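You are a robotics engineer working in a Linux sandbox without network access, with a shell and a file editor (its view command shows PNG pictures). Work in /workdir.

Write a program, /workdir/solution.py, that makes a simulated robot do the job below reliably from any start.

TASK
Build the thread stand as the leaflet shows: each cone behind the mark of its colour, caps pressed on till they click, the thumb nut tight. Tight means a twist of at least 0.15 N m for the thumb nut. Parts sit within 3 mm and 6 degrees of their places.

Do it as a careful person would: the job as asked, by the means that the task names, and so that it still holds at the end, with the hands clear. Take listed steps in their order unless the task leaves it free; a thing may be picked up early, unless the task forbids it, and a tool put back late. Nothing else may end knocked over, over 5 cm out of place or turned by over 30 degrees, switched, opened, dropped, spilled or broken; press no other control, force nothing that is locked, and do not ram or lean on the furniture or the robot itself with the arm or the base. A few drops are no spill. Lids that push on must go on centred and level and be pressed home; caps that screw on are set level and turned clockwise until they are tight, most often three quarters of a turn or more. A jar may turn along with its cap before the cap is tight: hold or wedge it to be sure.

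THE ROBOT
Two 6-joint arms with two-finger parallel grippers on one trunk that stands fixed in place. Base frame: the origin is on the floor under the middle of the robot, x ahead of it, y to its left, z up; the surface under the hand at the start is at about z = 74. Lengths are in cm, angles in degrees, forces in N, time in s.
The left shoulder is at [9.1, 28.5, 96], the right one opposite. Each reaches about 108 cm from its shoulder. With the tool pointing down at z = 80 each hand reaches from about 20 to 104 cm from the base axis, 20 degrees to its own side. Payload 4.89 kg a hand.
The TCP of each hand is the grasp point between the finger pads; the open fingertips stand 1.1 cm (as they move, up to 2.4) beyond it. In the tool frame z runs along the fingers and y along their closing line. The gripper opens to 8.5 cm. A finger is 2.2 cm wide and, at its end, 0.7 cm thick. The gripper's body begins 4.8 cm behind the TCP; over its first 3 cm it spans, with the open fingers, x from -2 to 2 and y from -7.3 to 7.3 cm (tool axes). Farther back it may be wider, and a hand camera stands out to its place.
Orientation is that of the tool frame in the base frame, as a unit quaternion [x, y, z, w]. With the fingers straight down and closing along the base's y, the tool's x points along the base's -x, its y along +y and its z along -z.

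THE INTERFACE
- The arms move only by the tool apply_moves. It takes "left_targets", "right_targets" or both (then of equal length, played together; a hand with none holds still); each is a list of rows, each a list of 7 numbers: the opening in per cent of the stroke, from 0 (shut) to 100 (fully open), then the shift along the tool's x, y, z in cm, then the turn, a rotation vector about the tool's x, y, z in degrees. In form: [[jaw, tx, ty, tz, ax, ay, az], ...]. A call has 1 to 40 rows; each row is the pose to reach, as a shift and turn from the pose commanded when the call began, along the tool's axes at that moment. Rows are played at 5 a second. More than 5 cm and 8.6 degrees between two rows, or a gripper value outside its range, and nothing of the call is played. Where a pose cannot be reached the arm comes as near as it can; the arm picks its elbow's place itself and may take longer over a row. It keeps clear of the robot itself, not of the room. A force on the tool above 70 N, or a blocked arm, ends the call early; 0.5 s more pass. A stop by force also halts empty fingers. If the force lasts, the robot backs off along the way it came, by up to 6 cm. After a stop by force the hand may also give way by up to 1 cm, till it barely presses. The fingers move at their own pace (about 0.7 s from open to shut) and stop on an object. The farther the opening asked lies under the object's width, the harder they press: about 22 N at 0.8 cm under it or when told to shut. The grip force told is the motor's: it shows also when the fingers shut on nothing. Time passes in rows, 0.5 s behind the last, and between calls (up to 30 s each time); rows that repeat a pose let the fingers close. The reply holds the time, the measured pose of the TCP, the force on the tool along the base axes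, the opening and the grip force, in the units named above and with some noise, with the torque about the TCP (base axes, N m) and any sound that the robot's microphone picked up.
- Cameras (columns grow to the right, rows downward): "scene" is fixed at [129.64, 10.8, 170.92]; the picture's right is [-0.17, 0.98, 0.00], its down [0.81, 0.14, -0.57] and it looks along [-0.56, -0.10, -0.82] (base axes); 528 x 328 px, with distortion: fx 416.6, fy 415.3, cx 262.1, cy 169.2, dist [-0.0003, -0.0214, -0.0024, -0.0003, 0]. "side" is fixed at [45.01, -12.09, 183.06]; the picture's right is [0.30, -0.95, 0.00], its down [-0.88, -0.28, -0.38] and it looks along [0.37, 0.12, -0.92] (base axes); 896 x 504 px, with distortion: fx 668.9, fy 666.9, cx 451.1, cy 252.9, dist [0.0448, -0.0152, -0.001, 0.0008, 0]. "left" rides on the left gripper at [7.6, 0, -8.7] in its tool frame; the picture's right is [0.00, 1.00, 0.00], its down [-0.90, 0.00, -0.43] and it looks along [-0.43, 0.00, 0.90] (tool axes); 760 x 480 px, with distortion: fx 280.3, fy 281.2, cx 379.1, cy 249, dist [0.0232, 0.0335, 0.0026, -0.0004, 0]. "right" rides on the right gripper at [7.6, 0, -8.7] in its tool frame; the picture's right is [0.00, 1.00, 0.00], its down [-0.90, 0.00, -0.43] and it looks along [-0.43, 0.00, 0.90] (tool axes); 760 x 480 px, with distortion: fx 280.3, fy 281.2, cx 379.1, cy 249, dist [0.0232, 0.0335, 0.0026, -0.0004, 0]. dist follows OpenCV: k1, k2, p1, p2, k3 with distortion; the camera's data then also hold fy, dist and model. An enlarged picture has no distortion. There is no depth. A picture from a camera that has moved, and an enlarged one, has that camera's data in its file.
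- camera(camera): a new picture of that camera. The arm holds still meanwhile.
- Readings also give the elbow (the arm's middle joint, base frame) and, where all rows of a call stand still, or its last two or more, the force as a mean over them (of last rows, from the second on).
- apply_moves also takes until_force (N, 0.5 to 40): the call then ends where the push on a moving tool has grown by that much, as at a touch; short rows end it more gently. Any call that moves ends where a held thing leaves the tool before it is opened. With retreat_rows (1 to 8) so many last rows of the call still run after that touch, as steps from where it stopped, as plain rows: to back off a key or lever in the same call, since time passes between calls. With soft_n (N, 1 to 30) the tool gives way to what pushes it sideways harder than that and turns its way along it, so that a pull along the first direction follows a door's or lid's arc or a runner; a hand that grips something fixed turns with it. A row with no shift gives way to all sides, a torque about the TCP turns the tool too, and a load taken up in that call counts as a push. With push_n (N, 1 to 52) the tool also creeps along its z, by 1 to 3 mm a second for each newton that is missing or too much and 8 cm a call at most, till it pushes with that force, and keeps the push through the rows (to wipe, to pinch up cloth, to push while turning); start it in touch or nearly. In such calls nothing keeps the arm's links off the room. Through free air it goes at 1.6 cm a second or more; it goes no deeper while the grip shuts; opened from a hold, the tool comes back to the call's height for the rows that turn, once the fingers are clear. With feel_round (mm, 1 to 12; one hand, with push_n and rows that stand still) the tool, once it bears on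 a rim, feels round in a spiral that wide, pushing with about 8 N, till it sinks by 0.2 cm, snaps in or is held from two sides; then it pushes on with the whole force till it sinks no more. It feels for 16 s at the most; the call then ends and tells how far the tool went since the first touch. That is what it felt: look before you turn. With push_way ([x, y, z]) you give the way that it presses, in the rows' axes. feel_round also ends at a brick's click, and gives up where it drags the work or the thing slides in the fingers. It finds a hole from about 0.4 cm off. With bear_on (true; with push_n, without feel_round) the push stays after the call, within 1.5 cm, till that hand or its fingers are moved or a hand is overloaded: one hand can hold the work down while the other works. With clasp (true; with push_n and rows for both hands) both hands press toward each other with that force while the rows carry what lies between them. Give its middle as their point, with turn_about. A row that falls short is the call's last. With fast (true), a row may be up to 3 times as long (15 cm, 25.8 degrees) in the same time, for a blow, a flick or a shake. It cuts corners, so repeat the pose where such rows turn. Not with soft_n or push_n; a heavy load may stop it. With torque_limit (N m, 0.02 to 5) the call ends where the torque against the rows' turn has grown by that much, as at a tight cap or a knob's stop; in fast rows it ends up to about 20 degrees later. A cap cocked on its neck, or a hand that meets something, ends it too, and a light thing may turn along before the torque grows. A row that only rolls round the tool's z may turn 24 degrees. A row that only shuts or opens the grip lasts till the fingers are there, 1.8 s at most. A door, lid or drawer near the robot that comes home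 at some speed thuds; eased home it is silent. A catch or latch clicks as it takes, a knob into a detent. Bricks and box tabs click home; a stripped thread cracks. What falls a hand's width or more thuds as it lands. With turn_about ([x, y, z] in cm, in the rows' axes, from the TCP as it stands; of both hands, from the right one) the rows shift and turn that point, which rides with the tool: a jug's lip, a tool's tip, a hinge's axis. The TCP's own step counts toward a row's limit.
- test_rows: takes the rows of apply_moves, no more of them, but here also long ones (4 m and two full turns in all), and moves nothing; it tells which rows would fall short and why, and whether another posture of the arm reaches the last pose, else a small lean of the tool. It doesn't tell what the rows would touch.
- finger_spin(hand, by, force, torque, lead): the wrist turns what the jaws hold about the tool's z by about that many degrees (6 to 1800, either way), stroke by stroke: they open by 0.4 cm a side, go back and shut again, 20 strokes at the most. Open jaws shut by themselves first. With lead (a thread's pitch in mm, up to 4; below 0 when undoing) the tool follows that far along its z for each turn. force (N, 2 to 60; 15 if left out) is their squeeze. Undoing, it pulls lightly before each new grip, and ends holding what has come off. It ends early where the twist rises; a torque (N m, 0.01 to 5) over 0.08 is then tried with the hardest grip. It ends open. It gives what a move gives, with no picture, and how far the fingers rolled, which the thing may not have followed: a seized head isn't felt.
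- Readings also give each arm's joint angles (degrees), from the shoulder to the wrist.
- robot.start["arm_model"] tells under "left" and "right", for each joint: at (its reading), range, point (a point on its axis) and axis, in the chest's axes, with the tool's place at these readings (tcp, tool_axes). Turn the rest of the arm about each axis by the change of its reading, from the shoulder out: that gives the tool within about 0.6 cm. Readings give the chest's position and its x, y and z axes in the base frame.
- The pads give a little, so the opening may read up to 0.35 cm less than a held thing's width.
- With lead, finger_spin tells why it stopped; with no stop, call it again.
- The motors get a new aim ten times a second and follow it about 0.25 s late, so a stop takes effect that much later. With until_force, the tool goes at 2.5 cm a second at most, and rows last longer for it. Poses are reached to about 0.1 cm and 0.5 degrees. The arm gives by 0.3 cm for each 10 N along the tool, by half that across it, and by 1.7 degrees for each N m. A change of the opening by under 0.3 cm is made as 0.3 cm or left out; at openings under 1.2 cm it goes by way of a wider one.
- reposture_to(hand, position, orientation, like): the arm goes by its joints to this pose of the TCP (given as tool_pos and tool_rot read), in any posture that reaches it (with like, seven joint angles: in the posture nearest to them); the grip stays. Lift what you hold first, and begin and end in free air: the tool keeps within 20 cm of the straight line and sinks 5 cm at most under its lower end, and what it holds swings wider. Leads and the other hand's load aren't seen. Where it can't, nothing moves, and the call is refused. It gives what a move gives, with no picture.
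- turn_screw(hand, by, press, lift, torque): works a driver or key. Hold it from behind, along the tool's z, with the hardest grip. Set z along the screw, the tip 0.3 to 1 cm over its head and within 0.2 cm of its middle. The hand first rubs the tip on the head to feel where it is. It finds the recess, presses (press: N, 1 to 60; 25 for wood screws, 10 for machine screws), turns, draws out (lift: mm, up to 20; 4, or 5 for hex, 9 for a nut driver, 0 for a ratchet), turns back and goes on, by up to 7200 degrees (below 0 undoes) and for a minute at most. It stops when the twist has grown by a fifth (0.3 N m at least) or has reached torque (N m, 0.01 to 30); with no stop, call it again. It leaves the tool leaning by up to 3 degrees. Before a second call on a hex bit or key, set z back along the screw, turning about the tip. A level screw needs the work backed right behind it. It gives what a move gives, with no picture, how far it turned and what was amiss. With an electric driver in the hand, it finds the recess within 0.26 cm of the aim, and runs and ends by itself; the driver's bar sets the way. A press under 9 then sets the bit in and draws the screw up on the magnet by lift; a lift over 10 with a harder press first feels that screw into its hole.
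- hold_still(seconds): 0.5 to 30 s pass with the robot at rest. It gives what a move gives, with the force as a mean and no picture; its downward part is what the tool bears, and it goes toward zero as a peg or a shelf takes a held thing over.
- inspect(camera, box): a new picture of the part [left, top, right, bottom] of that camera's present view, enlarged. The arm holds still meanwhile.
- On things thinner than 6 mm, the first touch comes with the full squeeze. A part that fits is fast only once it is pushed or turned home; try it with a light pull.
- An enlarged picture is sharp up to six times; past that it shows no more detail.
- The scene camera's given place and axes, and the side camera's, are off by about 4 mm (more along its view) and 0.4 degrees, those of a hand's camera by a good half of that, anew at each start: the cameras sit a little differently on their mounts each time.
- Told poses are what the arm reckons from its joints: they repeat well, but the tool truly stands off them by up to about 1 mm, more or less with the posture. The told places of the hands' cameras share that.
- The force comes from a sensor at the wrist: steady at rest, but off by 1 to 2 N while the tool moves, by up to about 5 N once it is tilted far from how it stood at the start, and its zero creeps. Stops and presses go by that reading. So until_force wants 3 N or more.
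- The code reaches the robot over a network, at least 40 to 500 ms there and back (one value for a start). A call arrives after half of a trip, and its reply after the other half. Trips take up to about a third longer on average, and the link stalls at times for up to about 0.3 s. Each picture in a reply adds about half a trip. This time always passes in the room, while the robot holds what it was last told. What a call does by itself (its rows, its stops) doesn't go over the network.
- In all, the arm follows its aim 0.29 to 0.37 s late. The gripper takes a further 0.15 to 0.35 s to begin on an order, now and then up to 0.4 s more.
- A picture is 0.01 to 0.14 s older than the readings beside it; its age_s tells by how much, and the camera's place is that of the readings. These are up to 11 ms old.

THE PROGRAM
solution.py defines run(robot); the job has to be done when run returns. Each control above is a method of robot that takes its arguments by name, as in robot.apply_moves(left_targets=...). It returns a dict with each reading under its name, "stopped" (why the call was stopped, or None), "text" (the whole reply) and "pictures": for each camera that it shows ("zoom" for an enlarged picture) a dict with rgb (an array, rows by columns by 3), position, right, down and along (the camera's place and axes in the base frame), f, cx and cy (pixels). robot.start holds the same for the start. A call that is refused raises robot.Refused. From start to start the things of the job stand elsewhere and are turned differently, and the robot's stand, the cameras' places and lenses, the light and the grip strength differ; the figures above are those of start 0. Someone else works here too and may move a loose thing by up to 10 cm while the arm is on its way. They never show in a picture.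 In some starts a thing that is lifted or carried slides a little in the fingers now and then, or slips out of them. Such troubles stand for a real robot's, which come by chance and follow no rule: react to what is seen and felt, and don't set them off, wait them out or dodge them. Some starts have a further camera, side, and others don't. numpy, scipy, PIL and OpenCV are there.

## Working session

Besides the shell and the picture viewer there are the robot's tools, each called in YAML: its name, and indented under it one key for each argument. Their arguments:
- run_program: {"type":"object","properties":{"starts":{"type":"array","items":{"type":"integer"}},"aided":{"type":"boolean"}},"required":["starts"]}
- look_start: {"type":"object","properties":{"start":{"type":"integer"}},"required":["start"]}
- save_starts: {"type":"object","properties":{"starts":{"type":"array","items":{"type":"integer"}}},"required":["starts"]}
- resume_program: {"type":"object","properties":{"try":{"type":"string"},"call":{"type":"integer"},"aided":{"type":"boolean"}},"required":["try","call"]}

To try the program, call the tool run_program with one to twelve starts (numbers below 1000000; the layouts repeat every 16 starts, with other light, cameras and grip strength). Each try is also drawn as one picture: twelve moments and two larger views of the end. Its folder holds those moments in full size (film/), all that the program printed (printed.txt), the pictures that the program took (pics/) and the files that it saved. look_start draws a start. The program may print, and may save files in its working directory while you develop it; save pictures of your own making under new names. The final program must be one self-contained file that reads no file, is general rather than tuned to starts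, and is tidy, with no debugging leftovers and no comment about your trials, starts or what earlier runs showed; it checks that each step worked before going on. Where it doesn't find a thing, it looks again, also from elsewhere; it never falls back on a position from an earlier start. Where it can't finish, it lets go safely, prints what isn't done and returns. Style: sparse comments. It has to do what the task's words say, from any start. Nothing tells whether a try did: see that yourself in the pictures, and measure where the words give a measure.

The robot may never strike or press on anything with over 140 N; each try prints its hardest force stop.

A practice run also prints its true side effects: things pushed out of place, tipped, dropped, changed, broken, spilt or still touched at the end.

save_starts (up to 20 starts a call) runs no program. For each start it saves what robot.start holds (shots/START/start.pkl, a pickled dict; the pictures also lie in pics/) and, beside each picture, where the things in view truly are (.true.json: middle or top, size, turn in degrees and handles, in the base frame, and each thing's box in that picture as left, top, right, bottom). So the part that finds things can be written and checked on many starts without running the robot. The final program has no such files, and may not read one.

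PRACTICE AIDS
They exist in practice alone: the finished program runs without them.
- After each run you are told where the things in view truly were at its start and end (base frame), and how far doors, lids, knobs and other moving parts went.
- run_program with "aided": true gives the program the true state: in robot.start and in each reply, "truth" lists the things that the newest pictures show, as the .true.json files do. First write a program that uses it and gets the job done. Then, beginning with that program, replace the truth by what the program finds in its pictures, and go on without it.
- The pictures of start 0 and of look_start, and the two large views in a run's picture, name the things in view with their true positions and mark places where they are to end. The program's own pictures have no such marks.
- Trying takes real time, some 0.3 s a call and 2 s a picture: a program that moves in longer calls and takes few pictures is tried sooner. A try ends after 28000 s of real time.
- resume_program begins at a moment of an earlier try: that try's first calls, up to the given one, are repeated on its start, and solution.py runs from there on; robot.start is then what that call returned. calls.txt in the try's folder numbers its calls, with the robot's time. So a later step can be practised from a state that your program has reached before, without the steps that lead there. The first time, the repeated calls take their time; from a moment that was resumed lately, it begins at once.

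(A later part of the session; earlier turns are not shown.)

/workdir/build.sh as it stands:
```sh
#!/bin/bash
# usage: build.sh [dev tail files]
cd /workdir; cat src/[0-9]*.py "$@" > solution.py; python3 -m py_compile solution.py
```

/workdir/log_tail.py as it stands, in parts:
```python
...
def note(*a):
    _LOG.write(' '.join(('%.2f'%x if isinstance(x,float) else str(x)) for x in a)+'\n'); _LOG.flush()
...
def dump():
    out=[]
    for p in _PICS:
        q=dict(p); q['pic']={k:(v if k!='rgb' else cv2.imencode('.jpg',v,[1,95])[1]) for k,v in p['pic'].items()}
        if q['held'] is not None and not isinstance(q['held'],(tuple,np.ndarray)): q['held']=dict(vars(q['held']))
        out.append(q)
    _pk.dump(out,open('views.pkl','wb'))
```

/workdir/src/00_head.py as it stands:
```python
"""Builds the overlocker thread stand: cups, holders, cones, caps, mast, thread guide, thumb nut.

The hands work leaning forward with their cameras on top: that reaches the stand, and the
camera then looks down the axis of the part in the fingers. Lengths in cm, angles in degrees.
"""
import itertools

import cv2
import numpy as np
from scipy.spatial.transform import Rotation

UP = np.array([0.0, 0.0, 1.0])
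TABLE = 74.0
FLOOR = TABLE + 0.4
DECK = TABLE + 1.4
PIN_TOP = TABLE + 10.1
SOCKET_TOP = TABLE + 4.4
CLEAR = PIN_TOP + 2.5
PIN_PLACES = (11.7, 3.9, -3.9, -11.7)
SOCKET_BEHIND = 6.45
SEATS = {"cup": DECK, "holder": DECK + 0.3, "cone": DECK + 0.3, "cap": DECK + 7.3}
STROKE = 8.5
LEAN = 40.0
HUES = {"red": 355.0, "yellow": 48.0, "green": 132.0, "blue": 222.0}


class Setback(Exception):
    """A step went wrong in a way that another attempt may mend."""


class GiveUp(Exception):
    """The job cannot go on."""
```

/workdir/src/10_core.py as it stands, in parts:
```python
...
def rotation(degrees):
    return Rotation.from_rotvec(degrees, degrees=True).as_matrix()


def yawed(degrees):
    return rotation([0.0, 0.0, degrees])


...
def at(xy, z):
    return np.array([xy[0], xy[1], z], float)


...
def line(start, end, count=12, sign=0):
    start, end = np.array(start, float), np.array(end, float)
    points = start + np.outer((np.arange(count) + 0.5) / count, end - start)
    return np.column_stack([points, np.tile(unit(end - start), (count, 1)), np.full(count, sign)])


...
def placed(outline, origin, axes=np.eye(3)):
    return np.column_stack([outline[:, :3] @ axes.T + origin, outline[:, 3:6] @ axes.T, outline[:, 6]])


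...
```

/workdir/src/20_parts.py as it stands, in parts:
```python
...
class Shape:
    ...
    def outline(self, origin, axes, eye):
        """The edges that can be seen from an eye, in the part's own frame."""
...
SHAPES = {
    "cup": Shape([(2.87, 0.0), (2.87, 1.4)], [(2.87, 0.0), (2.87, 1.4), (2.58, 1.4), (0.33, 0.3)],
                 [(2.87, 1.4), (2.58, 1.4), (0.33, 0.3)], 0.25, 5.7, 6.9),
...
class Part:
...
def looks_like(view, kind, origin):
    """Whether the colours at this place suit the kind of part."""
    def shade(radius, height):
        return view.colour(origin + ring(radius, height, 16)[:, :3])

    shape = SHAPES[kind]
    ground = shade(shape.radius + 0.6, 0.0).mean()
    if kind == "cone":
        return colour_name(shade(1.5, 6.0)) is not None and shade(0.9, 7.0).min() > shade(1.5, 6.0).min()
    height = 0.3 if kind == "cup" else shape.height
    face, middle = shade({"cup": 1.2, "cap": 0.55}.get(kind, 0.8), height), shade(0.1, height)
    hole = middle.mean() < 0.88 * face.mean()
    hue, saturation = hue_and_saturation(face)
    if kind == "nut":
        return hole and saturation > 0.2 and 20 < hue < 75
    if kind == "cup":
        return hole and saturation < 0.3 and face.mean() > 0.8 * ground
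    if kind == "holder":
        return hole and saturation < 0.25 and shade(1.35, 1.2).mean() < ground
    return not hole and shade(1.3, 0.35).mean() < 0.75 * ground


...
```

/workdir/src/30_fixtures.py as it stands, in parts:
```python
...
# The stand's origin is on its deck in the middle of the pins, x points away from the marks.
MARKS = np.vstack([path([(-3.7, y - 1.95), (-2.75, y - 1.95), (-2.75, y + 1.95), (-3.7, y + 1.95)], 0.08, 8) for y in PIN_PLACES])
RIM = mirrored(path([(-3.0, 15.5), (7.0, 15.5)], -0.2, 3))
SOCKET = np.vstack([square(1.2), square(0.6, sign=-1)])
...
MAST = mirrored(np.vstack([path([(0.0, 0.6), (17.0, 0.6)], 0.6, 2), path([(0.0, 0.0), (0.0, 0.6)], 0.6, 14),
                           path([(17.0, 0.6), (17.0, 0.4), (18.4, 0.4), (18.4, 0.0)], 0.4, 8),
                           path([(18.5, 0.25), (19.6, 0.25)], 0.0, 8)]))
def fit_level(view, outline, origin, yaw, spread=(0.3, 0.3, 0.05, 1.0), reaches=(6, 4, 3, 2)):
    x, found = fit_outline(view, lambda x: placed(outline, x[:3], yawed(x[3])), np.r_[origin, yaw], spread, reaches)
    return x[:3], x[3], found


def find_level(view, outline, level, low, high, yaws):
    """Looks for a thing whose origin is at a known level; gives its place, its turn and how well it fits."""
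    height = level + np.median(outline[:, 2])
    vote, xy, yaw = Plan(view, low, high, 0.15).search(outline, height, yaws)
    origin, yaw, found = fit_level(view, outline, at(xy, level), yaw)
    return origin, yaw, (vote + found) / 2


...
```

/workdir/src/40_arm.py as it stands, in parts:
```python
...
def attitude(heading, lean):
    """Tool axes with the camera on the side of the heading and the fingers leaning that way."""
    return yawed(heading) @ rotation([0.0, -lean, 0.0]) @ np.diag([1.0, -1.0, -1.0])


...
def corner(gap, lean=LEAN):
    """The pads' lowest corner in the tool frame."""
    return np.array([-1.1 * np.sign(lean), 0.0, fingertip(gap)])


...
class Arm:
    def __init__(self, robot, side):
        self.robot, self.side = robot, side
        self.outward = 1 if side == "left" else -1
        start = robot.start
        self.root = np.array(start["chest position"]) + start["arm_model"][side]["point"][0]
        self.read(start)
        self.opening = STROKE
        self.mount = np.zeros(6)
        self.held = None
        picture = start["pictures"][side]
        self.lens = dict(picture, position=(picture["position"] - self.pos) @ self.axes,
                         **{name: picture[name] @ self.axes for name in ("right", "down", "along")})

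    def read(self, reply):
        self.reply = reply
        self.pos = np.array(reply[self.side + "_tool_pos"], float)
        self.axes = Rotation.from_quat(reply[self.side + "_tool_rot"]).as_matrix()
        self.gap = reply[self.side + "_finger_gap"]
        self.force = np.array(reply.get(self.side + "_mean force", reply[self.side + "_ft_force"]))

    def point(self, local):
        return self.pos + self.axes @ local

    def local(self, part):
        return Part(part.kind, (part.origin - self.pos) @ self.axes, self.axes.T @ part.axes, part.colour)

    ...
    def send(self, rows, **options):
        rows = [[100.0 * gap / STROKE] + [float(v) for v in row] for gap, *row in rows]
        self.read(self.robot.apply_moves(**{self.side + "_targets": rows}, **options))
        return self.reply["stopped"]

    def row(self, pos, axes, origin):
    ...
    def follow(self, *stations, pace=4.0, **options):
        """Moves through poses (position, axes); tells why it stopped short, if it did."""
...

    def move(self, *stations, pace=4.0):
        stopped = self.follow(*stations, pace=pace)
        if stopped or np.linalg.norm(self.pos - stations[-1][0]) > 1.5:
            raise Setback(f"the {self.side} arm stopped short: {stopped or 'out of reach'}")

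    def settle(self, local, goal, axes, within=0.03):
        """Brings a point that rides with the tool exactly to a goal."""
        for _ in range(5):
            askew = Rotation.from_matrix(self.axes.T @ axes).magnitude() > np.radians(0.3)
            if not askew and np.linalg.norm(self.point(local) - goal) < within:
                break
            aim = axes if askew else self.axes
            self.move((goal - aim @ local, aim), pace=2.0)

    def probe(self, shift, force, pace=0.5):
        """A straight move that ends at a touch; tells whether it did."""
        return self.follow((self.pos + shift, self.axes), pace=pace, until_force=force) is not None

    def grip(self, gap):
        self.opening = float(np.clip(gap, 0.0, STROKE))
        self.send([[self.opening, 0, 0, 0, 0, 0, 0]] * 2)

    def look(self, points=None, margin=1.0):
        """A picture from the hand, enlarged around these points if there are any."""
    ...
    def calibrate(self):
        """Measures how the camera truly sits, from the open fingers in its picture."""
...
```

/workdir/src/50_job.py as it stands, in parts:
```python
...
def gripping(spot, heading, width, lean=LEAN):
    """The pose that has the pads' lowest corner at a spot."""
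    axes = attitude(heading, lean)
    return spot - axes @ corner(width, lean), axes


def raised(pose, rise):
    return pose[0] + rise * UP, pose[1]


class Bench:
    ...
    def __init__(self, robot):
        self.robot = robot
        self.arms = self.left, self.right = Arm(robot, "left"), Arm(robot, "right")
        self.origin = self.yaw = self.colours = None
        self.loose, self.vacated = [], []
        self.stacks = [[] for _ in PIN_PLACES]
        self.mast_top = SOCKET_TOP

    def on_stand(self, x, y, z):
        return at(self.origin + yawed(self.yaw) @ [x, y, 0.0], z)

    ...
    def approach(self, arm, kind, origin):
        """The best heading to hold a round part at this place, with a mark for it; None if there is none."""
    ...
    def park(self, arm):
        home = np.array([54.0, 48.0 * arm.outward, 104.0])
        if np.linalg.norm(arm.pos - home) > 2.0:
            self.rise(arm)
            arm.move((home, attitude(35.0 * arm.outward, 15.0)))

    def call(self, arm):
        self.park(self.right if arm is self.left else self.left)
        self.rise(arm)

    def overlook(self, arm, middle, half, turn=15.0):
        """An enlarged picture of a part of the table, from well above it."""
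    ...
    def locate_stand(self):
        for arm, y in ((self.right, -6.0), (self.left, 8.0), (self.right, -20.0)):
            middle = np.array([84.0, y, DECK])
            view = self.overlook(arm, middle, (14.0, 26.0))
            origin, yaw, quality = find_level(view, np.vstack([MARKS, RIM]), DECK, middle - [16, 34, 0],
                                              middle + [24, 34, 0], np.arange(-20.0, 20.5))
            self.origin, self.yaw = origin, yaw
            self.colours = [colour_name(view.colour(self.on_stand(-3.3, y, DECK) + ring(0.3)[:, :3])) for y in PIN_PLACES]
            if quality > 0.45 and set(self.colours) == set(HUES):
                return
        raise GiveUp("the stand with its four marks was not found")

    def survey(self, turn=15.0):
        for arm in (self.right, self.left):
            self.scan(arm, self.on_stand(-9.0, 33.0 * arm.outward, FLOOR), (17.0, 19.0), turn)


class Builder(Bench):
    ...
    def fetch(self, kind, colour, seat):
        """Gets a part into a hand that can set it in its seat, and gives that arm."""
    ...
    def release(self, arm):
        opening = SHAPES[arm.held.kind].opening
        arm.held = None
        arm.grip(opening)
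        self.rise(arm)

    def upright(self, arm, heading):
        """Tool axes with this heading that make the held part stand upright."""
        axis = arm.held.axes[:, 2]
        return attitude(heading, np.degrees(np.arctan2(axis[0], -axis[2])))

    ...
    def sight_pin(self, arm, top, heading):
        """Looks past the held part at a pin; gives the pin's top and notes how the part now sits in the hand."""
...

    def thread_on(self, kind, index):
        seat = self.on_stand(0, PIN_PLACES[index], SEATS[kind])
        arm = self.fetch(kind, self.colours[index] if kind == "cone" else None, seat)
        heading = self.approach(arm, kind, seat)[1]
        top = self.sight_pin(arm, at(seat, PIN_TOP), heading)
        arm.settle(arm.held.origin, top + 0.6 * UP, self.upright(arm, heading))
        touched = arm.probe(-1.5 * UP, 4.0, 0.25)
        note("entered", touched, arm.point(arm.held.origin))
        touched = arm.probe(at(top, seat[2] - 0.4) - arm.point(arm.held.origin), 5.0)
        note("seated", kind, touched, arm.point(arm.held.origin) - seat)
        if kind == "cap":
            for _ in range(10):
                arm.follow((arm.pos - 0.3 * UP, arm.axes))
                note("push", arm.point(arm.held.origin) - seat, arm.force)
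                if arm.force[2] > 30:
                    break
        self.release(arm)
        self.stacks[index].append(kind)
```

```bash
cd /workdir && cat > x3.py <<'E'
def run(robot):
    a=Arm(robot,'right'); a.move((np.array([70,-30,100.]),a.axes)); a.move((np.array([70,-30,100.]),attitude(-30,20))); a.move((np.array([86,-10,90.]),attitude(-4,40)))
    p0,R0=a.pos,a.axes
    def show(tag):
        print(tag,np.round((a.pos-p0)@R0*10,1),np.round(Rotation.from_matrix(R0.T@a.axes).as_rotvec(degrees=True),2))
    def step(tag,d,n):
        for i in range(n):
            a.send([[8.5,*d]]*2); show(tag)
    step('0',[0]*6,2)
    step('+x.3',[.03,0,0,0,0,0],6); step('-x.3',[-.03,0,0,0,0,0],7)
    step('+y.3',[0,.03,0,0,0,0],5); step('-y.3',[0,-.03,0,0,0,0],6)
    step('+ay.15',[0,0,0,0,.15,0],5); step('-ay.15',[0,0,0,0,-.15,0],6)
    for d in (1,-1,1,-1): step('z%d'%d,[0,0,d,0,0,0],1)
    for d in (1,-1): step('x%d'%d,[d,0,0,0,0,0],1)
    print(a.reply['text'])
E
./build.sh log_tail.py x3.py
```

```text
(no output)
```

run_program:
  starts: [0]

```text
start 0: the program ran to its end; ended at 64 s after 46 calls; force stops 0; side effects: none; picture: runs/006_start0/film.png
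truly, at the start (base frame, cm): thread stand base middle [90.4, -6.1, 79.1], turned -91.0 degrees; cone cup middle [71.2, 19.0, 75.1], turned -82.0 degrees; cone holder middle [70.2, 26.8, 75.9], turned -82.0 degrees; yellow overlocker cone middle [89.3, -32.5, 77.9], turned -93.0 degrees; cone cup middle [79.7, 28.0, 75.1], turned -82.0 degrees; cone holder middle [80.7, 20.2, 75.9], turned -82.0 degrees; red overlocker cone middle [90.2, 21.5, 77.9], turned -82.0 degrees; cone cup middle [70.1, -31.4, 75.1], turned -93.0 degrees; cone holder middle [79.7, -32.0, 75.9], turned -93.0 degrees; green overlocker cone middle [88.3, -48.3, 77.9], turned -93.0 degrees; cone cup middle [79.2, -39.8, 75.1], turned -93.0 degrees; cone holder middle [69.6, -39.3, 75.9], turned -93.0 degrees; blue overlocker cone middle [88.2, 37.1, 77.9], turned -82.0 degrees; square mast middle [66.0, -7.1, 75.0], turned 44.0 degrees; thread guide middle [71.7, -6.8, 75.1], turned 95.0 degrees; cone cap middle [78.6, 35.9, 75.4], turned -82.0 degrees
truly, at the end (base frame, cm): thread stand base middle [90.4, -6.1, 79.1], turned -91.0 degrees; cone cup middle [71.2, 19.0, 75.1], turned -82.0 degrees; cone holder middle [70.2, 26.8, 75.9], turned -82.0 degrees; yellow overlocker cone middle [89.3, -32.5, 77.9], turned -93.0 degrees; cone cup middle [79.7, 28.0, 75.1], turned -82.0 degrees; cone holder middle [80.7, 20.2, 75.9], turned -82.0 degrees; red overlocker cone middle [90.2, 21.5, 77.9], turned -82.0 degrees; cone cup middle [70.1, -31.4, 75.1], turned -93.0 degrees; cone holder middle [79.7, -32.0, 75.9], turned -93.0 degrees; green overlocker cone middle [88.3, -48.3, 77.9], turned -93.0 degrees; cone cup middle [79.2, -39.8, 75.1], turned -93.0 degrees; cone holder middle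 [69.6, -39.3, 75.9], turned -93.0 degrees; blue overlocker cone middle [88.2, 37.1, 77.9], turned -82.0 degrees; square mast middle [66.0, -7.1, 75.0], turned 44.0 degrees; thread guide middle [71.7, -6.8, 75.1], turned 95.0 degrees; cone cap middle [78.6, 35.9, 75.4], turned -82.0 degrees
[ 0.07 -0.01  0.15]
0 [0.  0.3 0. ] [ 0.07 -0.01  0.15]
+x.3 [1.2 0.3 0.8] [ 0.07 -0.01  0.15]
+x.3 [1.2 0.3 0.8] [ 0.07 -0.01  0.15]
+x.3 [1.2 0.3 0.8] [ 0.07 -0.01  0.15]
+x.3 [1.2 0.3 0.8] [ 0.07 -0.01  0.15]
+x.3 [ 2.6 -0.1  0.6] [ 0.07 -0.01  0.15]
+x.3 [ 2.7 -0.1  0.5] [ 0.07 -0.01  0.15]
-x.3 [ 2.7 -0.1  0.5] [ 0.07 -0.01  0.15]
-x.3 [ 2.7 -0.1  0.5] [ 0.07 -0.01  0.15]
-x.3 [1.3 0.2 0.8] [ 0.07 -0.01  0.15]
-x.3 [1.3 0.2 0.8] [ 0.07 -0.01  0.15]
-x.3 [1.3 0.2 0.8] [ 0.07 -0.01  0.15]
-x.3 [1.3 0.2 0.8] [ 0.07 -0.01  0.15]
-x.3 [-0.2  0.6  0.8] [ 0.07 -0.01  0.15]
+y.3 [-0.2  0.6  0.8] [ 0.07 -0.01  0.15]
+y.3 [-0.1  1.1  1.1] [ 0.07 -0.01  0.15]
+y.3 [0.  1.4 1.1] [ 0.07 -0.01  0.15]
+y.3 [0.  1.4 1.1] [ 0.07 -0.01  0.15]
+y.3 [0.  1.4 1.1] [ 0.07 -0.01  0.15]
-y.3 [0.  1.4 1.1] [ 0.07 -0.01  0.15]
-y.3 [0.  1.4 1.1] [ 0.07 -0.01  0.15]
-y.3 [0.  1.4 1.1] [ 0.07 -0.01  0.15]
-y.3 [-0.3  0.3  0.7] [ 0.07 -0.01  0.15]
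-y.3 [-0.3  0.3  0.8] [ 0.07 -0.01  0.15]
-y.3 [-0.3  0.3  0.7] [ 0.07 -0.01  0.15]
+ay.15 [-0.3  0.3  0.8] [ 0.07 -0.01  0.15]
+ay.15 [-0.3  0.3  0.8] [ 0.07 -0.01  0.15]
+ay.15 [-0.4  0.3  0.7] [0.19 0.46 0.2 ]
+ay.15 [-0.4  0.4  0.7] [0.19 0.46 0.2 ]
+ay.15 [-0.4  0.3  0.7] [0.19 0.46 0.2 ]
-ay.15 [-0.4  0.3  0.7] [0.19 0.46 0.2 ]
-ay.15 [-0.4  0.3  0.7] [0.19 0.46 0.2 ]
-ay.15 [-0.4  0.3  0.7] [0.19 0.46 0.2 ]
-ay.15 [-0.   0.2  0.6] [ 0.07 -0.01  0.15]
-ay.15 [-0.1  0.2  0.7] [ 0.07 -0.01  0.15]
-ay.15 [-0.1  0.2  0.7] [ 0.07 -0.01  0.15]
z1 [-0.1 -0.4 10.5] [ 0.07 -0.01  0.15]
z-1 [0.3 0.4 0.4] [ 0.07 -0.01  0.15]
z1 [-0.2 -0.1 11. ] [ 0.07 -0.01  0.15]
z-1 [0.2 0.4 0.9] [ 0.07 -0.01  0.15]
x1 [10.8  0.4  0.9] [ 0.07 -0.01  0.15]
x-1 [ 0.6 -0.1  0.7] [ 0.07 -0.01  0.15]
clock: 63.9
left_tool_pos: [67.49, 42.25, 108.7]
left_tool_rot: [0.001, 1.0, -0.001, 0.001]
left_ft_force: [-0.9, -0.7, 0.9]
left_wrist_torque: [0.09, -0.14, -0.01]
left_finger_gap: 8.51
left_finger_force: 0.0
left_joint angles: [-12.9, 15.0, 0.0, 81.1, 96.1, 89.9, -12.9]
left_elbow: [16.91, 43.8, 137.09]
right_tool_pos: [86.02, -9.97, 90.02]
right_tool_rot: [0.939, -0.035, 0.342, 0.012]
right_ft_force: [-0.2, -0.3, 1.0]
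right_wrist_torque: [0.05, 0.14, 0.05]
right_finger_gap: 8.51
right_finger_force: 0.1
right_joint angles: [16.5, 47.3, 0.0, 77.6, 163.1, 103.1, -163.8]
right_elbow: [35.81, -32.4, 124.81]
right joints allow a turn about the tool's z of: [340.0, -10.0]
chest position: [0.0, 0.01, 96.0]
chest axes: [[1.0, 0.0, 0.0], [0.0, 1.0, 0.0], [0.0, 0.0, 1.0]]
```

```bash
cd /workdir
python3 - <<'E'
import re
def sub(f,a,b,n=1):
    s=open(f).read(); assert a in s,(f,a); open(f,'w').write(s.replace(a,b,n))
h='src/00_head.py'
sub(h,'DECK = TABLE + 1.4','DECK = TABLE + 1.5'); sub(h,'SOCKET_TOP = TABLE + 4.4','SOCKET_TOP = TABLE + 4.5')
sub(h,'SOCKET_BEHIND = 6.45','SOCKET_BEHIND = 6.0')
sub(h,'"holder": DECK + 0.3, "cone": DECK + 0.3, "cap": DECK + 7.3}','"holder": DECK + 0.4, "cone": DECK + 0.4, "cap": DECK + 7.4}\nSHOULDER = DECK + 17.0\nSTUD_TOP = DECK + 19.7')
sub('src/30_fixtures.py','(-3.7, y - 1.95), (-2.75, y - 1.95), (-2.75, y + 1.95), (-3.7, y + 1.95)], 0.08','(-4.15, y - 1.95), (-3.2, y - 1.95), (-3.2, y + 1.95), (-4.15, y + 1.95)], 0.0')
sub('src/30_fixtures.py','(-3.0, 15.5), (7.0, 15.5)','(-3.5, 15.5), (6.5, 15.5)')
sub('src/50_job.py','self.on_stand(-3.3, y, DECK)','self.on_stand(-3.75, y, DECK)')
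sub('src/20_parts.py','(0.33, 0.3)','(0.33, 0.4)',2); sub('src/20_parts.py','height = 0.3 if kind','height = 0.4 if kind')
a='src/40_arm.py'
s=open(a).read()
old=s[s.index('    def move(self'):s.index('    def probe(self')]
new='''    def move(self, *stations, pace=4.0):
        for _ in range(2):
            stopped = self.follow(*stations, pace=pace)
            if stopped:
                raise Setback(f"the {self.side} arm was stopped: {stopped}")
            if np.linalg.norm(self.pos - stations[-1][0]) < 0.6:
                return
            stations = stations[-1:]
        raise Setback(f"the {self.side} arm did not get to its place")

    def settle(self, local, goal, axes, within=0.058):
        """Brings a point that rides with the tool as exactly over a goal as the arm's 1 mm steps allow."""
        for _ in range(5):
            askew = Rotation.from_matrix(self.axes.T @ axes).magnitude() > np.radians(0.55)
            miss = np.abs(self.point(local) - goal)
            if not askew and miss[:2].max() < within and miss[2] < 0.25:
                break
            aim = axes if askew else self.axes
            self.move((goal - aim @ local, aim), pace=2.0)

'''
s=s.replace(old,new)
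s=s.replace('''        self.read(self.robot.apply_moves(**{self.side + "_targets": rows}, **options))
''','''        self.read(self.robot.apply_moves(**{self.side + "_targets": rows}, **options))
        self.heard += " ".join(line for line in self.reply["text"].splitlines() if line.startswith("heard"))
''').replace('''        self.held = None
''','''        self.held = None
        self.heard = ""
''',1)
s=s.replace('''    def grip(self, gap):''','''    def nudge(self, shift):
        """Shifts the aim, whether or not the tool can follow."""
        return self.send([[self.opening, *(shift @ self.axes * min(k / 3, 1.0)), 0, 0, 0] for k in range(1, 6)])

    def grip(self, gap):''')
open(a,'w').write(s)
j='src/50_job.py'
s=open(j).read()
old=s[s.index('    def thread_on(self'):]
new='''    def press_home(self, arm):
        """Pushes the held cap down, easing any sideways load, till it clicks."""
        rest, pushed = arm.force, np.zeros(3)
        for _ in range(12):
            load = arm.force - rest
            if "snap" in arm.heard or load[2] > 52.0:
                break
            step = at(np.clip(0.012 * load[:2], -0.1, 0.1), -0.45)
            if arm.nudge(step):
                return "snap" in arm.heard
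            pushed += step
        arm.nudge(-pushed * np.clip((arm.force - rest)[2] / 15.0 / max(-pushed[2], 0.1), 0.0, 1.0))
        return "snap" in arm.heard

    def thread_on(self, kind, index):
        seat = self.on_stand(0, PIN_PLACES[index], SEATS[kind])
        arm = self.fetch(kind, self.colours[index] if kind == "cone" else None, seat)
        heading = self.approach(arm, kind, seat)[1]
        top = at(seat, PIN_TOP)
        for _ in range(4):
            top = self.sight_pin(arm, top, heading)
            arm.settle(arm.held.origin, top + 0.6 * UP, self.upright(arm, heading))
            arm.heard = ""
            touched = arm.probe(-1.4 * UP, 9.0, 0.25)
            note("entered", touched, arm.point(arm.held.origin) - top)
            if arm.point(arm.held.origin)[2] < PIN_TOP - 0.55:
                break
        touched = arm.probe(at(top, seat[2] - 0.4) - arm.point(arm.held.origin), 5.0)
        note("seated", kind, touched, arm.point(arm.held.origin) - seat)
        if kind == "cap":
            note("click", self.press_home(arm), arm.point(arm.held.origin) - seat)
        self.release(arm)
        self.stacks[index].append(kind)


'''
open(j,'w').write(s.replace(old,new))
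E
cat >> log_tail.py <<'E'
class Counted:
    def __init__(s,r,n=0): s.r=r; s.n=n; s.start=r.start; s.Refused=r.Refused
    def __getattr__(s,k):
        f=getattr(s.r,k)
        def g(**kw):
            s.n+=1; return f(**kw)
        return g
def _plain(o):
    if isinstance(o,Part): return ('__part',o.kind,o.origin,o.axes,o.colour)
    if isinstance(o,list): return [_plain(x) for x in o]
    return o
def _rich(o):
    if isinstance(o,tuple) and len(o) and isinstance(o[0],str) and o[0]=='__part': return Part(*o[1:])
    if isinstance(o,list): return [_rich(x) for x in o]
    return o
def checkpoint(job,name):
    st={k:_plain(v) for k,v in vars(job).items() if k not in('robot','arms','left','right')}
    arms=[{k:_plain(v) for k,v in vars(a).items() if k not in('robot','reply')} for a in job.arms]
    for a in arms: a['lens']=dict(a['lens'],rgb=None)
    _pk.dump((st,arms,job.robot.n),open(f'ck_{name}.pkl','wb')); note('CHECKPOINT',name,job.robot.n)
def restore(robot,blob,cls):
    import base64
    st,arms,n=_pk.loads(base64.b64decode(blob)); robot=Counted(robot,n)
    job=cls.__new__(cls); vars(job).update({k:_rich(v) for k,v in st.items()}); job.robot=robot; job.arms=[]
    for d in arms:
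        a=Arm.__new__(Arm); vars(a).update({k:_rich(v) for k,v in d.items()}); a.robot=robot; a.lens['rgb']=np.zeros((480,760,3),np.uint8); job.arms.append(a)
    job.arms=job.left,job.right=tuple(job.arms)
    return job
def guarded(f):
    def run(robot):
        import traceback
        try: f(robot)
        except Exception: print(traceback.format_exc()[-700:]); note(traceback.format_exc())
        dump()
    return run
E
cat > ck.sh <<'E'
#!/bin/bash
# ck.sh run name -> ck_tail.py
echo "BLOB='$(base64 -w0 /workdir/runs/$1/ck_$2.pkl)'" > /workdir/ck_tail.py; grep "CHECKPOINT $2 " /workdir/runs/$1/log.txt
E
chmod +x ck.sh
cat > x2.py <<'E'
@guarded
def run(robot):
    job=Builder(Counted(robot))
    for a in job.arms: note('cal',a.calibrate(),a.mount*10)
    for a in job.arms: job.park(a)
    job.locate_stand(); note('stand',job.origin,job.yaw,job.colours)
    job.survey(); note(len(job.loose),[(p.kind,p.colour) for p in job.loose])
    for kind in SEATS:
        for i in (0,3,1,2):
            note('=====',kind,i); job.thread_on(kind,i)
    for a in job.arms: job.park(a)
    checkpoint(job,'caps')
E
./build.sh log_tail.py x2.py
```

```text
(no output)
```

run_program:
  starts: [0,2]

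```text
start 0: the program ran to its end; ended at 654 s after 309 calls; force stops 0; side effects: none; picture: runs/007_start0/film.png
truly, at the start (base frame, cm): thread stand base middle [90.4, -6.1, 79.1], turned -91.0 degrees; cone cup middle [71.2, 19.0, 75.1], turned -82.0 degrees; cone holder middle [70.2, 26.8, 75.9], turned -82.0 degrees; yellow overlocker cone middle [89.3, -32.5, 77.9], turned -93.0 degrees; cone cup middle [79.7, 28.0, 75.1], turned -82.0 degrees; cone holder middle [80.7, 20.2, 75.9], turned -82.0 degrees; red overlocker cone middle [90.2, 21.5, 77.9], turned -82.0 degrees; cone cup middle [70.1, -31.4, 75.1], turned -93.0 degrees; cone holder middle [79.7, -32.0, 75.9], turned -93.0 degrees; green overlocker cone middle [88.3, -48.3, 77.9], turned -93.0 degrees; cone cup middle [79.2, -39.8, 75.1], turned -93.0 degrees; cone holder middle [69.6, -39.3, 75.9], turned -93.0 degrees; blue overlocker cone middle [88.2, 37.1, 77.9], turned -82.0 degrees; square mast middle [66.0, -7.1, 75.0], turned 44.0 degrees; thread guide middle [71.7, -6.8, 75.1], turned 95.0 degrees; cone cap middle [78.6, 35.9, 75.4], turned -82.0 degrees
truly, at the end (base frame, cm): thread stand base middle [90.4, -6.1, 79.1], turned -91.0 degrees; cone cup middle [88.8, -2.2, 76.2], turned -78.0 degrees; cone holder middle [88.8, 5.6, 77.4], turned -99.0 degrees; yellow overlocker cone middle [88.8, 5.5, 79.4], turned -70.0 degrees; cone cup middle [88.9, 5.6, 76.2], turned -94.0 degrees; cone holder middle [88.8, -2.2, 77.4], turned -95.0 degrees; red overlocker cone middle [88.7, -2.3, 79.4], turned -94.0 degrees; cone cup middle [88.7, -10.0, 76.2], turned -77.0 degrees; cone holder middle [88.7, -10.0, 77.4], turned -81.0 degrees; green overlocker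 cone middle [88.7, -10.0, 79.4], turned -66.0 degrees; cone cup middle [88.6, -17.8, 76.2], turned -78.0 degrees; cone holder middle [88.6, -17.8, 77.4], turned -78.0 degrees; blue overlocker cone middle [88.6, -17.9, 79.4], turned -119.0 degrees; square mast middle [66.0, -7.1, 75.0], turned 44.0 degrees; thread guide middle [71.7, -6.8, 75.1], turned 95.0 degrees; cone cap middle [88.8, 5.6, 83.9], turned -104.0 degrees

start 2: the program ran to its end; ended at 683 s after 328 calls; force stops 0; side effects: none; picture: runs/007_start2/film.png
truly, at the start (base frame, cm): thread stand base middle [87.8, -16.2, 79.1], turned -89.0 degrees; cone cup middle [70.0, 8.0, 75.1], turned -87.0 degrees; cone holder middle [69.6, 15.9, 75.9], turned -87.0 degrees; yellow overlocker cone middle [89.8, -42.3, 77.9], turned -99.0 degrees; cone cup middle [79.2, 16.3, 75.1], turned -87.0 degrees; cone holder middle [79.6, 8.4, 75.9], turned -87.0 degrees; red overlocker cone middle [89.1, 8.9, 77.9], turned -87.0 degrees; cone cup middle [70.8, -39.3, 75.1], turned -99.0 degrees; cone holder middle [80.3, -40.8, 75.9], turned -99.0 degrees; green overlocker cone middle [87.3, -57.9, 77.9], turned -99.0 degrees; cone cup middle [79.1, -48.6, 75.1], turned -99.0 degrees; cone holder middle [69.6, -47.1, 75.9], turned -99.0 degrees; blue overlocker cone middle [88.4, 24.7, 77.9], turned -87.0 degrees; square mast middle [66.8, -15.5, 75.0], turned 41.0 degrees; thread guide middle [72.5, -15.4, 75.1], turned 92.0 degrees; cone cap middle [78.8, 24.2, 75.4], turned -87.0 degrees
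truly, at the end (base frame, cm): thread stand base middle [87.9, -16.2, 79.1], turned -89.0 degrees; cone cup middle [86.1, -12.3, 76.2], turned -74.0 degrees; cone holder middle [85.9, -4.5, 77.4], turned -99.0 degrees; yellow overlocker cone middle [85.8, -4.5, 79.4], turned -76.0 degrees; cone cup middle [85.9, -4.5, 76.2], turned -99.0 degrees; cone holder middle [86.1, -12.3, 77.4], turned -99.0 degrees; red overlocker cone middle [86.0, -12.3, 79.4], turned -87.0 degrees; cone cup middle [86.3, -20.1, 76.2], turned -83.0 degrees; cone holder middle [86.3, -20.1, 77.4], turned -83.0 degrees; green overlocker cone middle [86.3, -20.1, 79.4], turned -67.0 degrees; cone cup middle [86.4, -27.9, 76.2], turned -83.0 degrees; cone holder middle [86.4, -27.9, 77.4], turned -80.0 degrees; blue overlocker cone middle [86.4, -27.9, 79.4], turned -123.0 degrees; square mast middle [66.8, -15.5, 75.0], turned 41.0 degrees; thread guide middle [72.5, -15.4, 75.1], turned 92.0 degrees; cone cap middle [85.9, -4.5, 83.9], turned -109.0 degrees
```

```bash
cd /workdir; for s in 0 2; do grep -v "^  [.P]" runs/007_start$s/log.txt | cut -c1-120 | tr '\n' ' ' | sed 's/=====/\n/g' | cut -c1-260; echo; done; tail -2 runs/007_start0/calls.txt | cut -c1-200
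```

```text
cal True [ 0.16  2.3  -3.35 -0.13  0.23  0.3 ] cal True [ 2.63  2.09  0.64 -0.15 -0.34 -1.12] stand [88.73 -6.22 75.49] -0.65 ['yellow', 'red', 'green', 'blue'] 17 [('cone', 'blue'), ('cone', 'red'), ('cap', None), ('holder', None), ('cup', None), ('holder', N
 cup 0 sight [0.02 0.01 0.01] 39.83 0.81 [88.86  5.42 84.1 ] 0.72 entered False [-0.    0.03 -0.82] seated cup True [-0.03 -0.05 -0.03] 
 cup 3 sight [ 0.01  0.06 -0.04] 40.45 0.78 [ 88.58 -17.89  84.1 ] 0.90 entered False [ 0.02 -0.02 -0.77] seated cup True [-0.01  0.02  0.05] 
 cup 1 sight [-0.03 -0.01 -0.03] 39.94 0.79 [88.75 -2.36 84.1 ] 0.82 entered False [-0.04 -0.01 -0.82] seated cup True [-0.05 -0.03 -0.05] 
 cup 2 sight [0.03 0.1  0.09] 40.51 0.79 [ 88.66 -10.11  84.1 ] 0.70 entered False [ 0.   -0.03 -0.82] seated cup True [ 0.01 -0.02 -0.04] 
 holder 0 sight [-0.05 -0.02  0.09] 40.12 0.77 [88.86  5.44 84.1 ] 0.93 entered False [-0.   -0.   -0.77] seated holder True [ 0.01 -0.01  5.19] 
 holder 3 sight [-0.04  0.07  0.04] 40.34 0.80 [ 88.56 -17.88  84.1 ] 0.93 entered False [-0.02 -0.04 -0.8 ] seated holder True [-0.02  0.01 -0.07] 
 holder 1 sight [-0.06  0.01  0.08] 40.22 0.81 [88.75 -2.38 84.1 ] 0.78 entered False [-0.06  0.04 -0.8 ] seated holder False [-0.03 -0.05 -0.21] 
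 holder 2 sight [0.01 0.06 0.  ] 40.18 0.82 [ 88.66 -10.12  84.1 ] 0.88 entered False [-0.03  0.04 -0.77] seated holder True [-0.01  0.05 -0.02] 
 cone 0 sight [0.06 0.07 0.05] 39.65 0.73 [88.83  5.48 84.1 ] 0.80 entered False [ 0.06 -0.04 -0.82] seated cone True [ 0.01 -0.06 -0.03] 
 cone 3 sight [0.11 0.   0.06] 39.59 0.58 [ 88.61 -17.99  84.1 ] 0.70 entered False [ 0.04 -0.02 -0.8 ] seated cone False [ 0.1  -0.11 -0.1 ] 
 cone 1 sight [0.09 0.   0.02] 39.32 0.71 [88.77 -2.36 84.1 ] 0.70 entered False [-0.02 -0.04 -0.8 ] seated cone True [ 0.03 -0.04 -0.14] 
 cone 2 sight [0.03 0.05 0.01] 39.85 0.72 [ 88.67 -10.09  84.1 ] 0.75 entered False [-0.01  0.05 -0.81] seated cone True [-0.01  0.06 -0.09] 
 cap 0 sight [0.   0.04 0.01] 39.74 0.51 [88.86  5.45 84.1 ] 0.72 entered False [-0.06 -0.03 -0.82] seated cap True [-0.02 -0.09  0.12] click True [-0.02 -0.02  0.01] 
 cap 3 sight [ 0.03  0.08 -0.06] 39.56 0.47 [ 88.56 -17.9   84.1 ] 0.82 entered False [ 0.01 -0.   -0.74] seated cap True [-0.03  0.03  0.21] click True [-0.06  0.01  0.08] 
 cap 1 sight [0.09 0.02 0.05] 39.93 0.41 [88.78 -2.36 84.1 ] 0.80 entered False [ 0.02  0.06 -0.78] seated cap True [ 0.09 -0.05  0.19] click True [ 0.09 -0.01 -0.13] 
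 cap 2 sight [ 0.02  0.09 -0.05] 40.71 0.41 [ 88.66 -10.11  84.1 ] 0.88 entered False [-0.03 -0.03 -0.86] seated cap True [-0.07 -0.01  0.2 ] click True [-0.02 -0.01  0.08] CHECKPOINT caps 309 

cal True [ 3.21  0.88  3.42 -0.06  0.85  1.57] cal True [ 1.47 -0.59 -3.19 -0.07  0.62  0.99] stand [ 86.19 -16.19  75.53] 1.21 ['yellow', 'red', 'green', 'blue'] 17 [('cone', 'blue'), ('cone', 'red'), ('cap', None), ('holder', None), ('holder', None), ('cup',
 cup 0 sight [0.   0.02 0.06] 39.92 0.85 [86.03 -4.56 84.1 ] 0.82 entered False [-0.02  0.02 -0.82] seated cup True [ 0.06 -0.06 -0.03] 
 cup 3 sight [-0.03  0.06 -0.02] 39.53 0.83 [ 86.41 -27.89  84.1 ] 0.82 entered False [-0.01  0.01 -0.79] seated cup True [-0.02  0.02 -0.03] 
 cup 1 sight [ 0.01  0.01 -0.04] 39.40 0.83 [ 86.13 -12.34  84.1 ] 0.93 entered False [-0.   -0.01 -0.71] seated cup True [ 0.04 -0.03  0.08] 
 cup 2 sight [-0.06  0.02  0.01] 40.06 0.81 [ 86.26 -20.09  84.1 ] 0.85 entered False [-0.05 -0.01 -0.79] seated cup True [-0.04  0.02 -0.04] 
 holder 0 sight [0.   0.02 0.08] 39.70 0.65 [86.01 -4.54 84.1 ] 0.88 entered False [-0.    0.01 -0.83] seated holder False [ 0.1  -0.06 -0.11] 
 holder 3 sight [ 0.03  0.02 -0.07] 40.15 0.70 [ 86.42 -27.88  84.1 ] 0.93 entered False [ 0.01  0.01 -0.84] seated holder True [-0.   -0.    0.06] 
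 holder 1 sight [ 0.02  0.   -0.01] 40.13 0.70 [ 86.16 -12.36  84.1 ] 0.93 entered False [-0.02  0.04 -0.82] seated holder True [ 0.09 -0.07  0.02] 
 holder 2 sight [-0.04  0.05  0.05] 40.41 0.77 [ 86.28 -20.09  84.1 ] 0.95 entered False [-0.03  0.03 -0.76] seated holder True [ 0.02  0.03 -0.04] 
 cone 0 sight [0.1  0.04 0.04] 39.65 0.75 [85.97 -4.48 84.1 ] 0.75 entered False [ 0.1  -0.01 -0.73] seated cone True [-0.03  0.04 -0.02] 
 cone 3 sight [0.04 0.04 0.  ] 39.52 0.70 [ 86.43 -27.88  84.1 ] 0.80 entered False [ 0.03 -0.02 -0.81] seated cone True [-0.04  0.03 -0.07] 
 cone 1 sight [ 0.12 -0.01  0.02] 39.01 0.62 [ 86.18 -12.32  84.1 ] 0.65 entered False [ 0.06  0.01 -0.86] seated cone False [ 0.06 -0.04 -0.03] 
 cone 2 sight [ 0.09  0.04 -0.02] 39.95 0.66 [ 86.3  -20.09  84.1 ] 0.78 entered False [ 0.   -0.02 -0.75] seated cone True [ 0.05  0.01 -0.05] 
 cap 0 sight [ 0.06 -0.    0.  ] 40.03 0.51 [86.01 -4.59 84.1 ] 0.70 entered True [-0.   -0.01 -0.13] sight [ 0.   -0.04 -0.01] 40.38 0.53 [86.02 -4.54 84.1 ] 0.72 entered False [ 0.01  0.02 -0.73] seated cap True [ 0.11 -0.05  0.21] click True [ 0.05 -0.02  0
 cap 3 sight [ 0.02  0.04 -0.08] 40.81 0.44 [ 86.43 -27.9   84.1 ] 0.70 entered False [-0.04  0.02 -0.84] seated cap True [-0.03  0.02  0.24] click True [-0.04 -0.01  0.1 ] 
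 cap 1 sight [ 0.02 -0.02 -0.01] 40.98 0.47 [ 86.15 -12.35  84.1 ] 0.75 entered False [-0.02 -0.01 -0.73] seated cap True [ 0.07 -0.05  0.19] click True [ 0.07 -0.03  0.02] 
 cap 2 sight [ 0.07  0.05 -0.06] 40.42 0.49 [ 86.29 -20.09  84.1 ] 0.70 entered False [-0.03 -0.   -0.76] seated cap True [0.01 0.   0.26] click True [ 0.03 -0.02  0.12] CHECKPOINT caps 328 

308 649.8 s apply_moves
309 653.7 s apply_moves
```

```bash
cd /workdir && cat > src/60_top.py <<'E'
class Finisher(Builder):
    def locate(self, kind, outline, level):
        """Finds the mast or the guide where it lies; gives its origin and its turn."""
        guess = self.lying.get(kind, self.on_stand(-18.0, 0.0, level))
        for shift in ((0, 0), (-5, 0), (0, 12), (0, -12), (8, 0)):
            middle = guess + at(shift, 0.0)
            arm = self.right if middle[1] < 15.0 else self.left
            view = self.overlook(arm, middle, (12.0, 21.0), 10.0)
            origin, yaw, quality = find_level(view, outline, level, middle - [20, 28, 0], middle + [20, 28, 0],
                                              np.arange(0.0, 360.0, 2.0))
            note("locate", kind, origin, yaw, quality)
            if quality > 0.55:
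                self.lying[kind] = origin + yawed(yaw) @ outline[:, :3].mean(0)
                return origin, yaw
        raise Setback(f"the {kind} was not found")

    def take(self, arm, outline, origin, yaw, spot, turn, lean, width, opening):
        """Grips a lying thing at a spot in its own frame, with the heading turned against its x axis."""
        self.call(arm)
        arm.opening = opening
        pose = gripping(origin + yawed(yaw) @ spot, yaw + turn, width, lean)
        arm.move((arm.pos, pose[1]), raised(pose, CLEAR - FLOOR))
        if arm.probe(raised(pose, 4.0)[0] - arm.pos, 4.0):
            raise Setback("something is in the way of the hand")
        view = arm.look(placed(outline, origin, yawed(yaw))[:, :3], 1.0)
        origin, yaw, found = fit_level(view, outline, origin, yaw, (0.3, 0.3, 0.1, 1.0), (10, 6, 4, 3, 2))
        note("take", origin, yaw, found)
        goal = origin + yawed(yaw) @ spot
        arm.settle(corner(width, lean), goal + 2.0 * UP, attitude(yaw + turn, lean))
        if arm.probe(goal - arm.point(corner(width, lean)), 4.0):
            raise Setback("something is in the way of the fingers")
        arm.grip(0.0)
        note("gap", arm.gap)
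        return origin, yaw

    def fit_mast(self):
        arm = self.right
        origin, yaw = self.locate("mast", MAST, FLOOR + 0.6)
        origin, yaw = self.take(arm, MAST, origin, yaw, np.array([12.8, 0.0, -0.45]), 180.0, 45.0, 1.2, 2.1)
        arm.held = arm.local(Part("mast", origin, yawed(yaw) @ rotation([0, -90, 0]) @ yawed(0) @ np.diag([1.0, -1.0, -1.0])))
        arm.move((arm.pos + 3 * UP, arm.axes), pace=1.0)
        arm.look(); arm.look(arm.point(arm.held.origin), 4.0)
        arm.move((at(arm.pos, 100.0), arm.axes), pace=2.0)
        socket = self.on_stand(SOCKET_BEHIND, 0.0, SOCKET_TOP)
        axes = self.upright(arm, 180.0 + self.yaw)
        near = self.on_stand(-12.0, 0.0, CLEAR + 1.0)
        arm.move((near - axes @ arm.held.origin, axes), pace=3.0)
        arm.move((at(socket, CLEAR + 1.0) - axes @ arm.held.origin, axes), pace=3.0)
        arm.move((socket + 2.5 * UP - axes @ arm.held.origin, axes), pace=2.0)
        arm.look(); arm.look([socket, socket + 10 * UP], 2.0); arm.look([socket, socket + 3 * UP], 1.5)
        checkpoint(self, "mast")


E
sed -i 's/        self.mast_top = SOCKET_TOP/        self.mast_top = SOCKET_TOP\n        self.lying = {}/' src/50_job.py
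cat > x4.py <<'E'
@guarded
def run(robot):
    job=Finisher(Counted(robot))
    for a in job.arms: note('cal',a.calibrate(),a.mount*10)
    for a in job.arms: job.park(a)
    job.locate_stand(); note('stand',job.origin,job.yaw,job.colours)
    job.fit_mast()
E
./build.sh log_tail.py x4.py
```

```text
(no output)
```

run_program:
  starts: [0]

```text
start 0: the program ran to its end; ended at 61 s after 28 calls; force stops 0; side effects: cone mast is still touched; picture: runs/008_start0/film.png
truly, at the start (base frame, cm): thread stand base middle [90.4, -6.1, 79.1], turned -91.0 degrees; cone cup middle [71.2, 19.0, 75.1], turned -82.0 degrees; cone holder middle [70.2, 26.8, 75.9], turned -82.0 degrees; yellow overlocker cone middle [89.3, -32.5, 77.9], turned -93.0 degrees; cone cup middle [79.7, 28.0, 75.1], turned -82.0 degrees; cone holder middle [80.7, 20.2, 75.9], turned -82.0 degrees; red overlocker cone middle [90.2, 21.5, 77.9], turned -82.0 degrees; cone cup middle [70.1, -31.4, 75.1], turned -93.0 degrees; cone holder middle [79.7, -32.0, 75.9], turned -93.0 degrees; green overlocker cone middle [88.3, -48.3, 77.9], turned -93.0 degrees; cone cup middle [79.2, -39.8, 75.1], turned -93.0 degrees; cone holder middle [69.6, -39.3, 75.9], turned -93.0 degrees; blue overlocker cone middle [88.2, 37.1, 77.9], turned -82.0 degrees; square mast middle [66.0, -7.1, 75.0], turned 44.0 degrees; thread guide middle [71.7, -6.8, 75.1], turned 95.0 degrees; cone cap middle [78.6, 35.9, 75.4], turned -82.0 degrees
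truly, at the end (base frame, cm): thread stand base middle [90.4, -6.1, 79.1], turned -91.0 degrees; cone cup middle [71.2, 19.0, 75.1], turned -82.0 degrees; cone holder middle [70.2, 26.8, 75.9], turned -82.0 degrees; yellow overlocker cone middle [89.3, -32.5, 77.9], turned -93.0 degrees; cone cup middle [79.7, 28.0, 75.1], turned -82.0 degrees; cone holder middle [80.7, 20.2, 75.9], turned -82.0 degrees; red overlocker cone middle [90.2, 21.5, 77.9], turned -82.0 degrees; cone cup middle [70.1, -31.4, 75.1], turned -93.0 degrees; cone holder middle [79.7, -32.0, 75.9], turned -93.0 degrees; green overlocker cone middle [88.3, -48.3, 77.9], turned -93.0 degrees; cone cup middle [79.2, -39.8, 75.1], turned -93.0 degrees; cone holder middle [69.6, -39.3, 75.9], turned -93.0 degrees; blue overlocker cone middle [88.2, 37.1, 77.9], turned -82.0 degrees; square mast middle [94.7, -6.3, 90.8], turned 0.0 degrees; thread guide middle [71.7, -6.8, 75.1], turned 95.0 degrees; cone cap middle [78.6, 35.9, 75.4], turned -82.0 degrees
```

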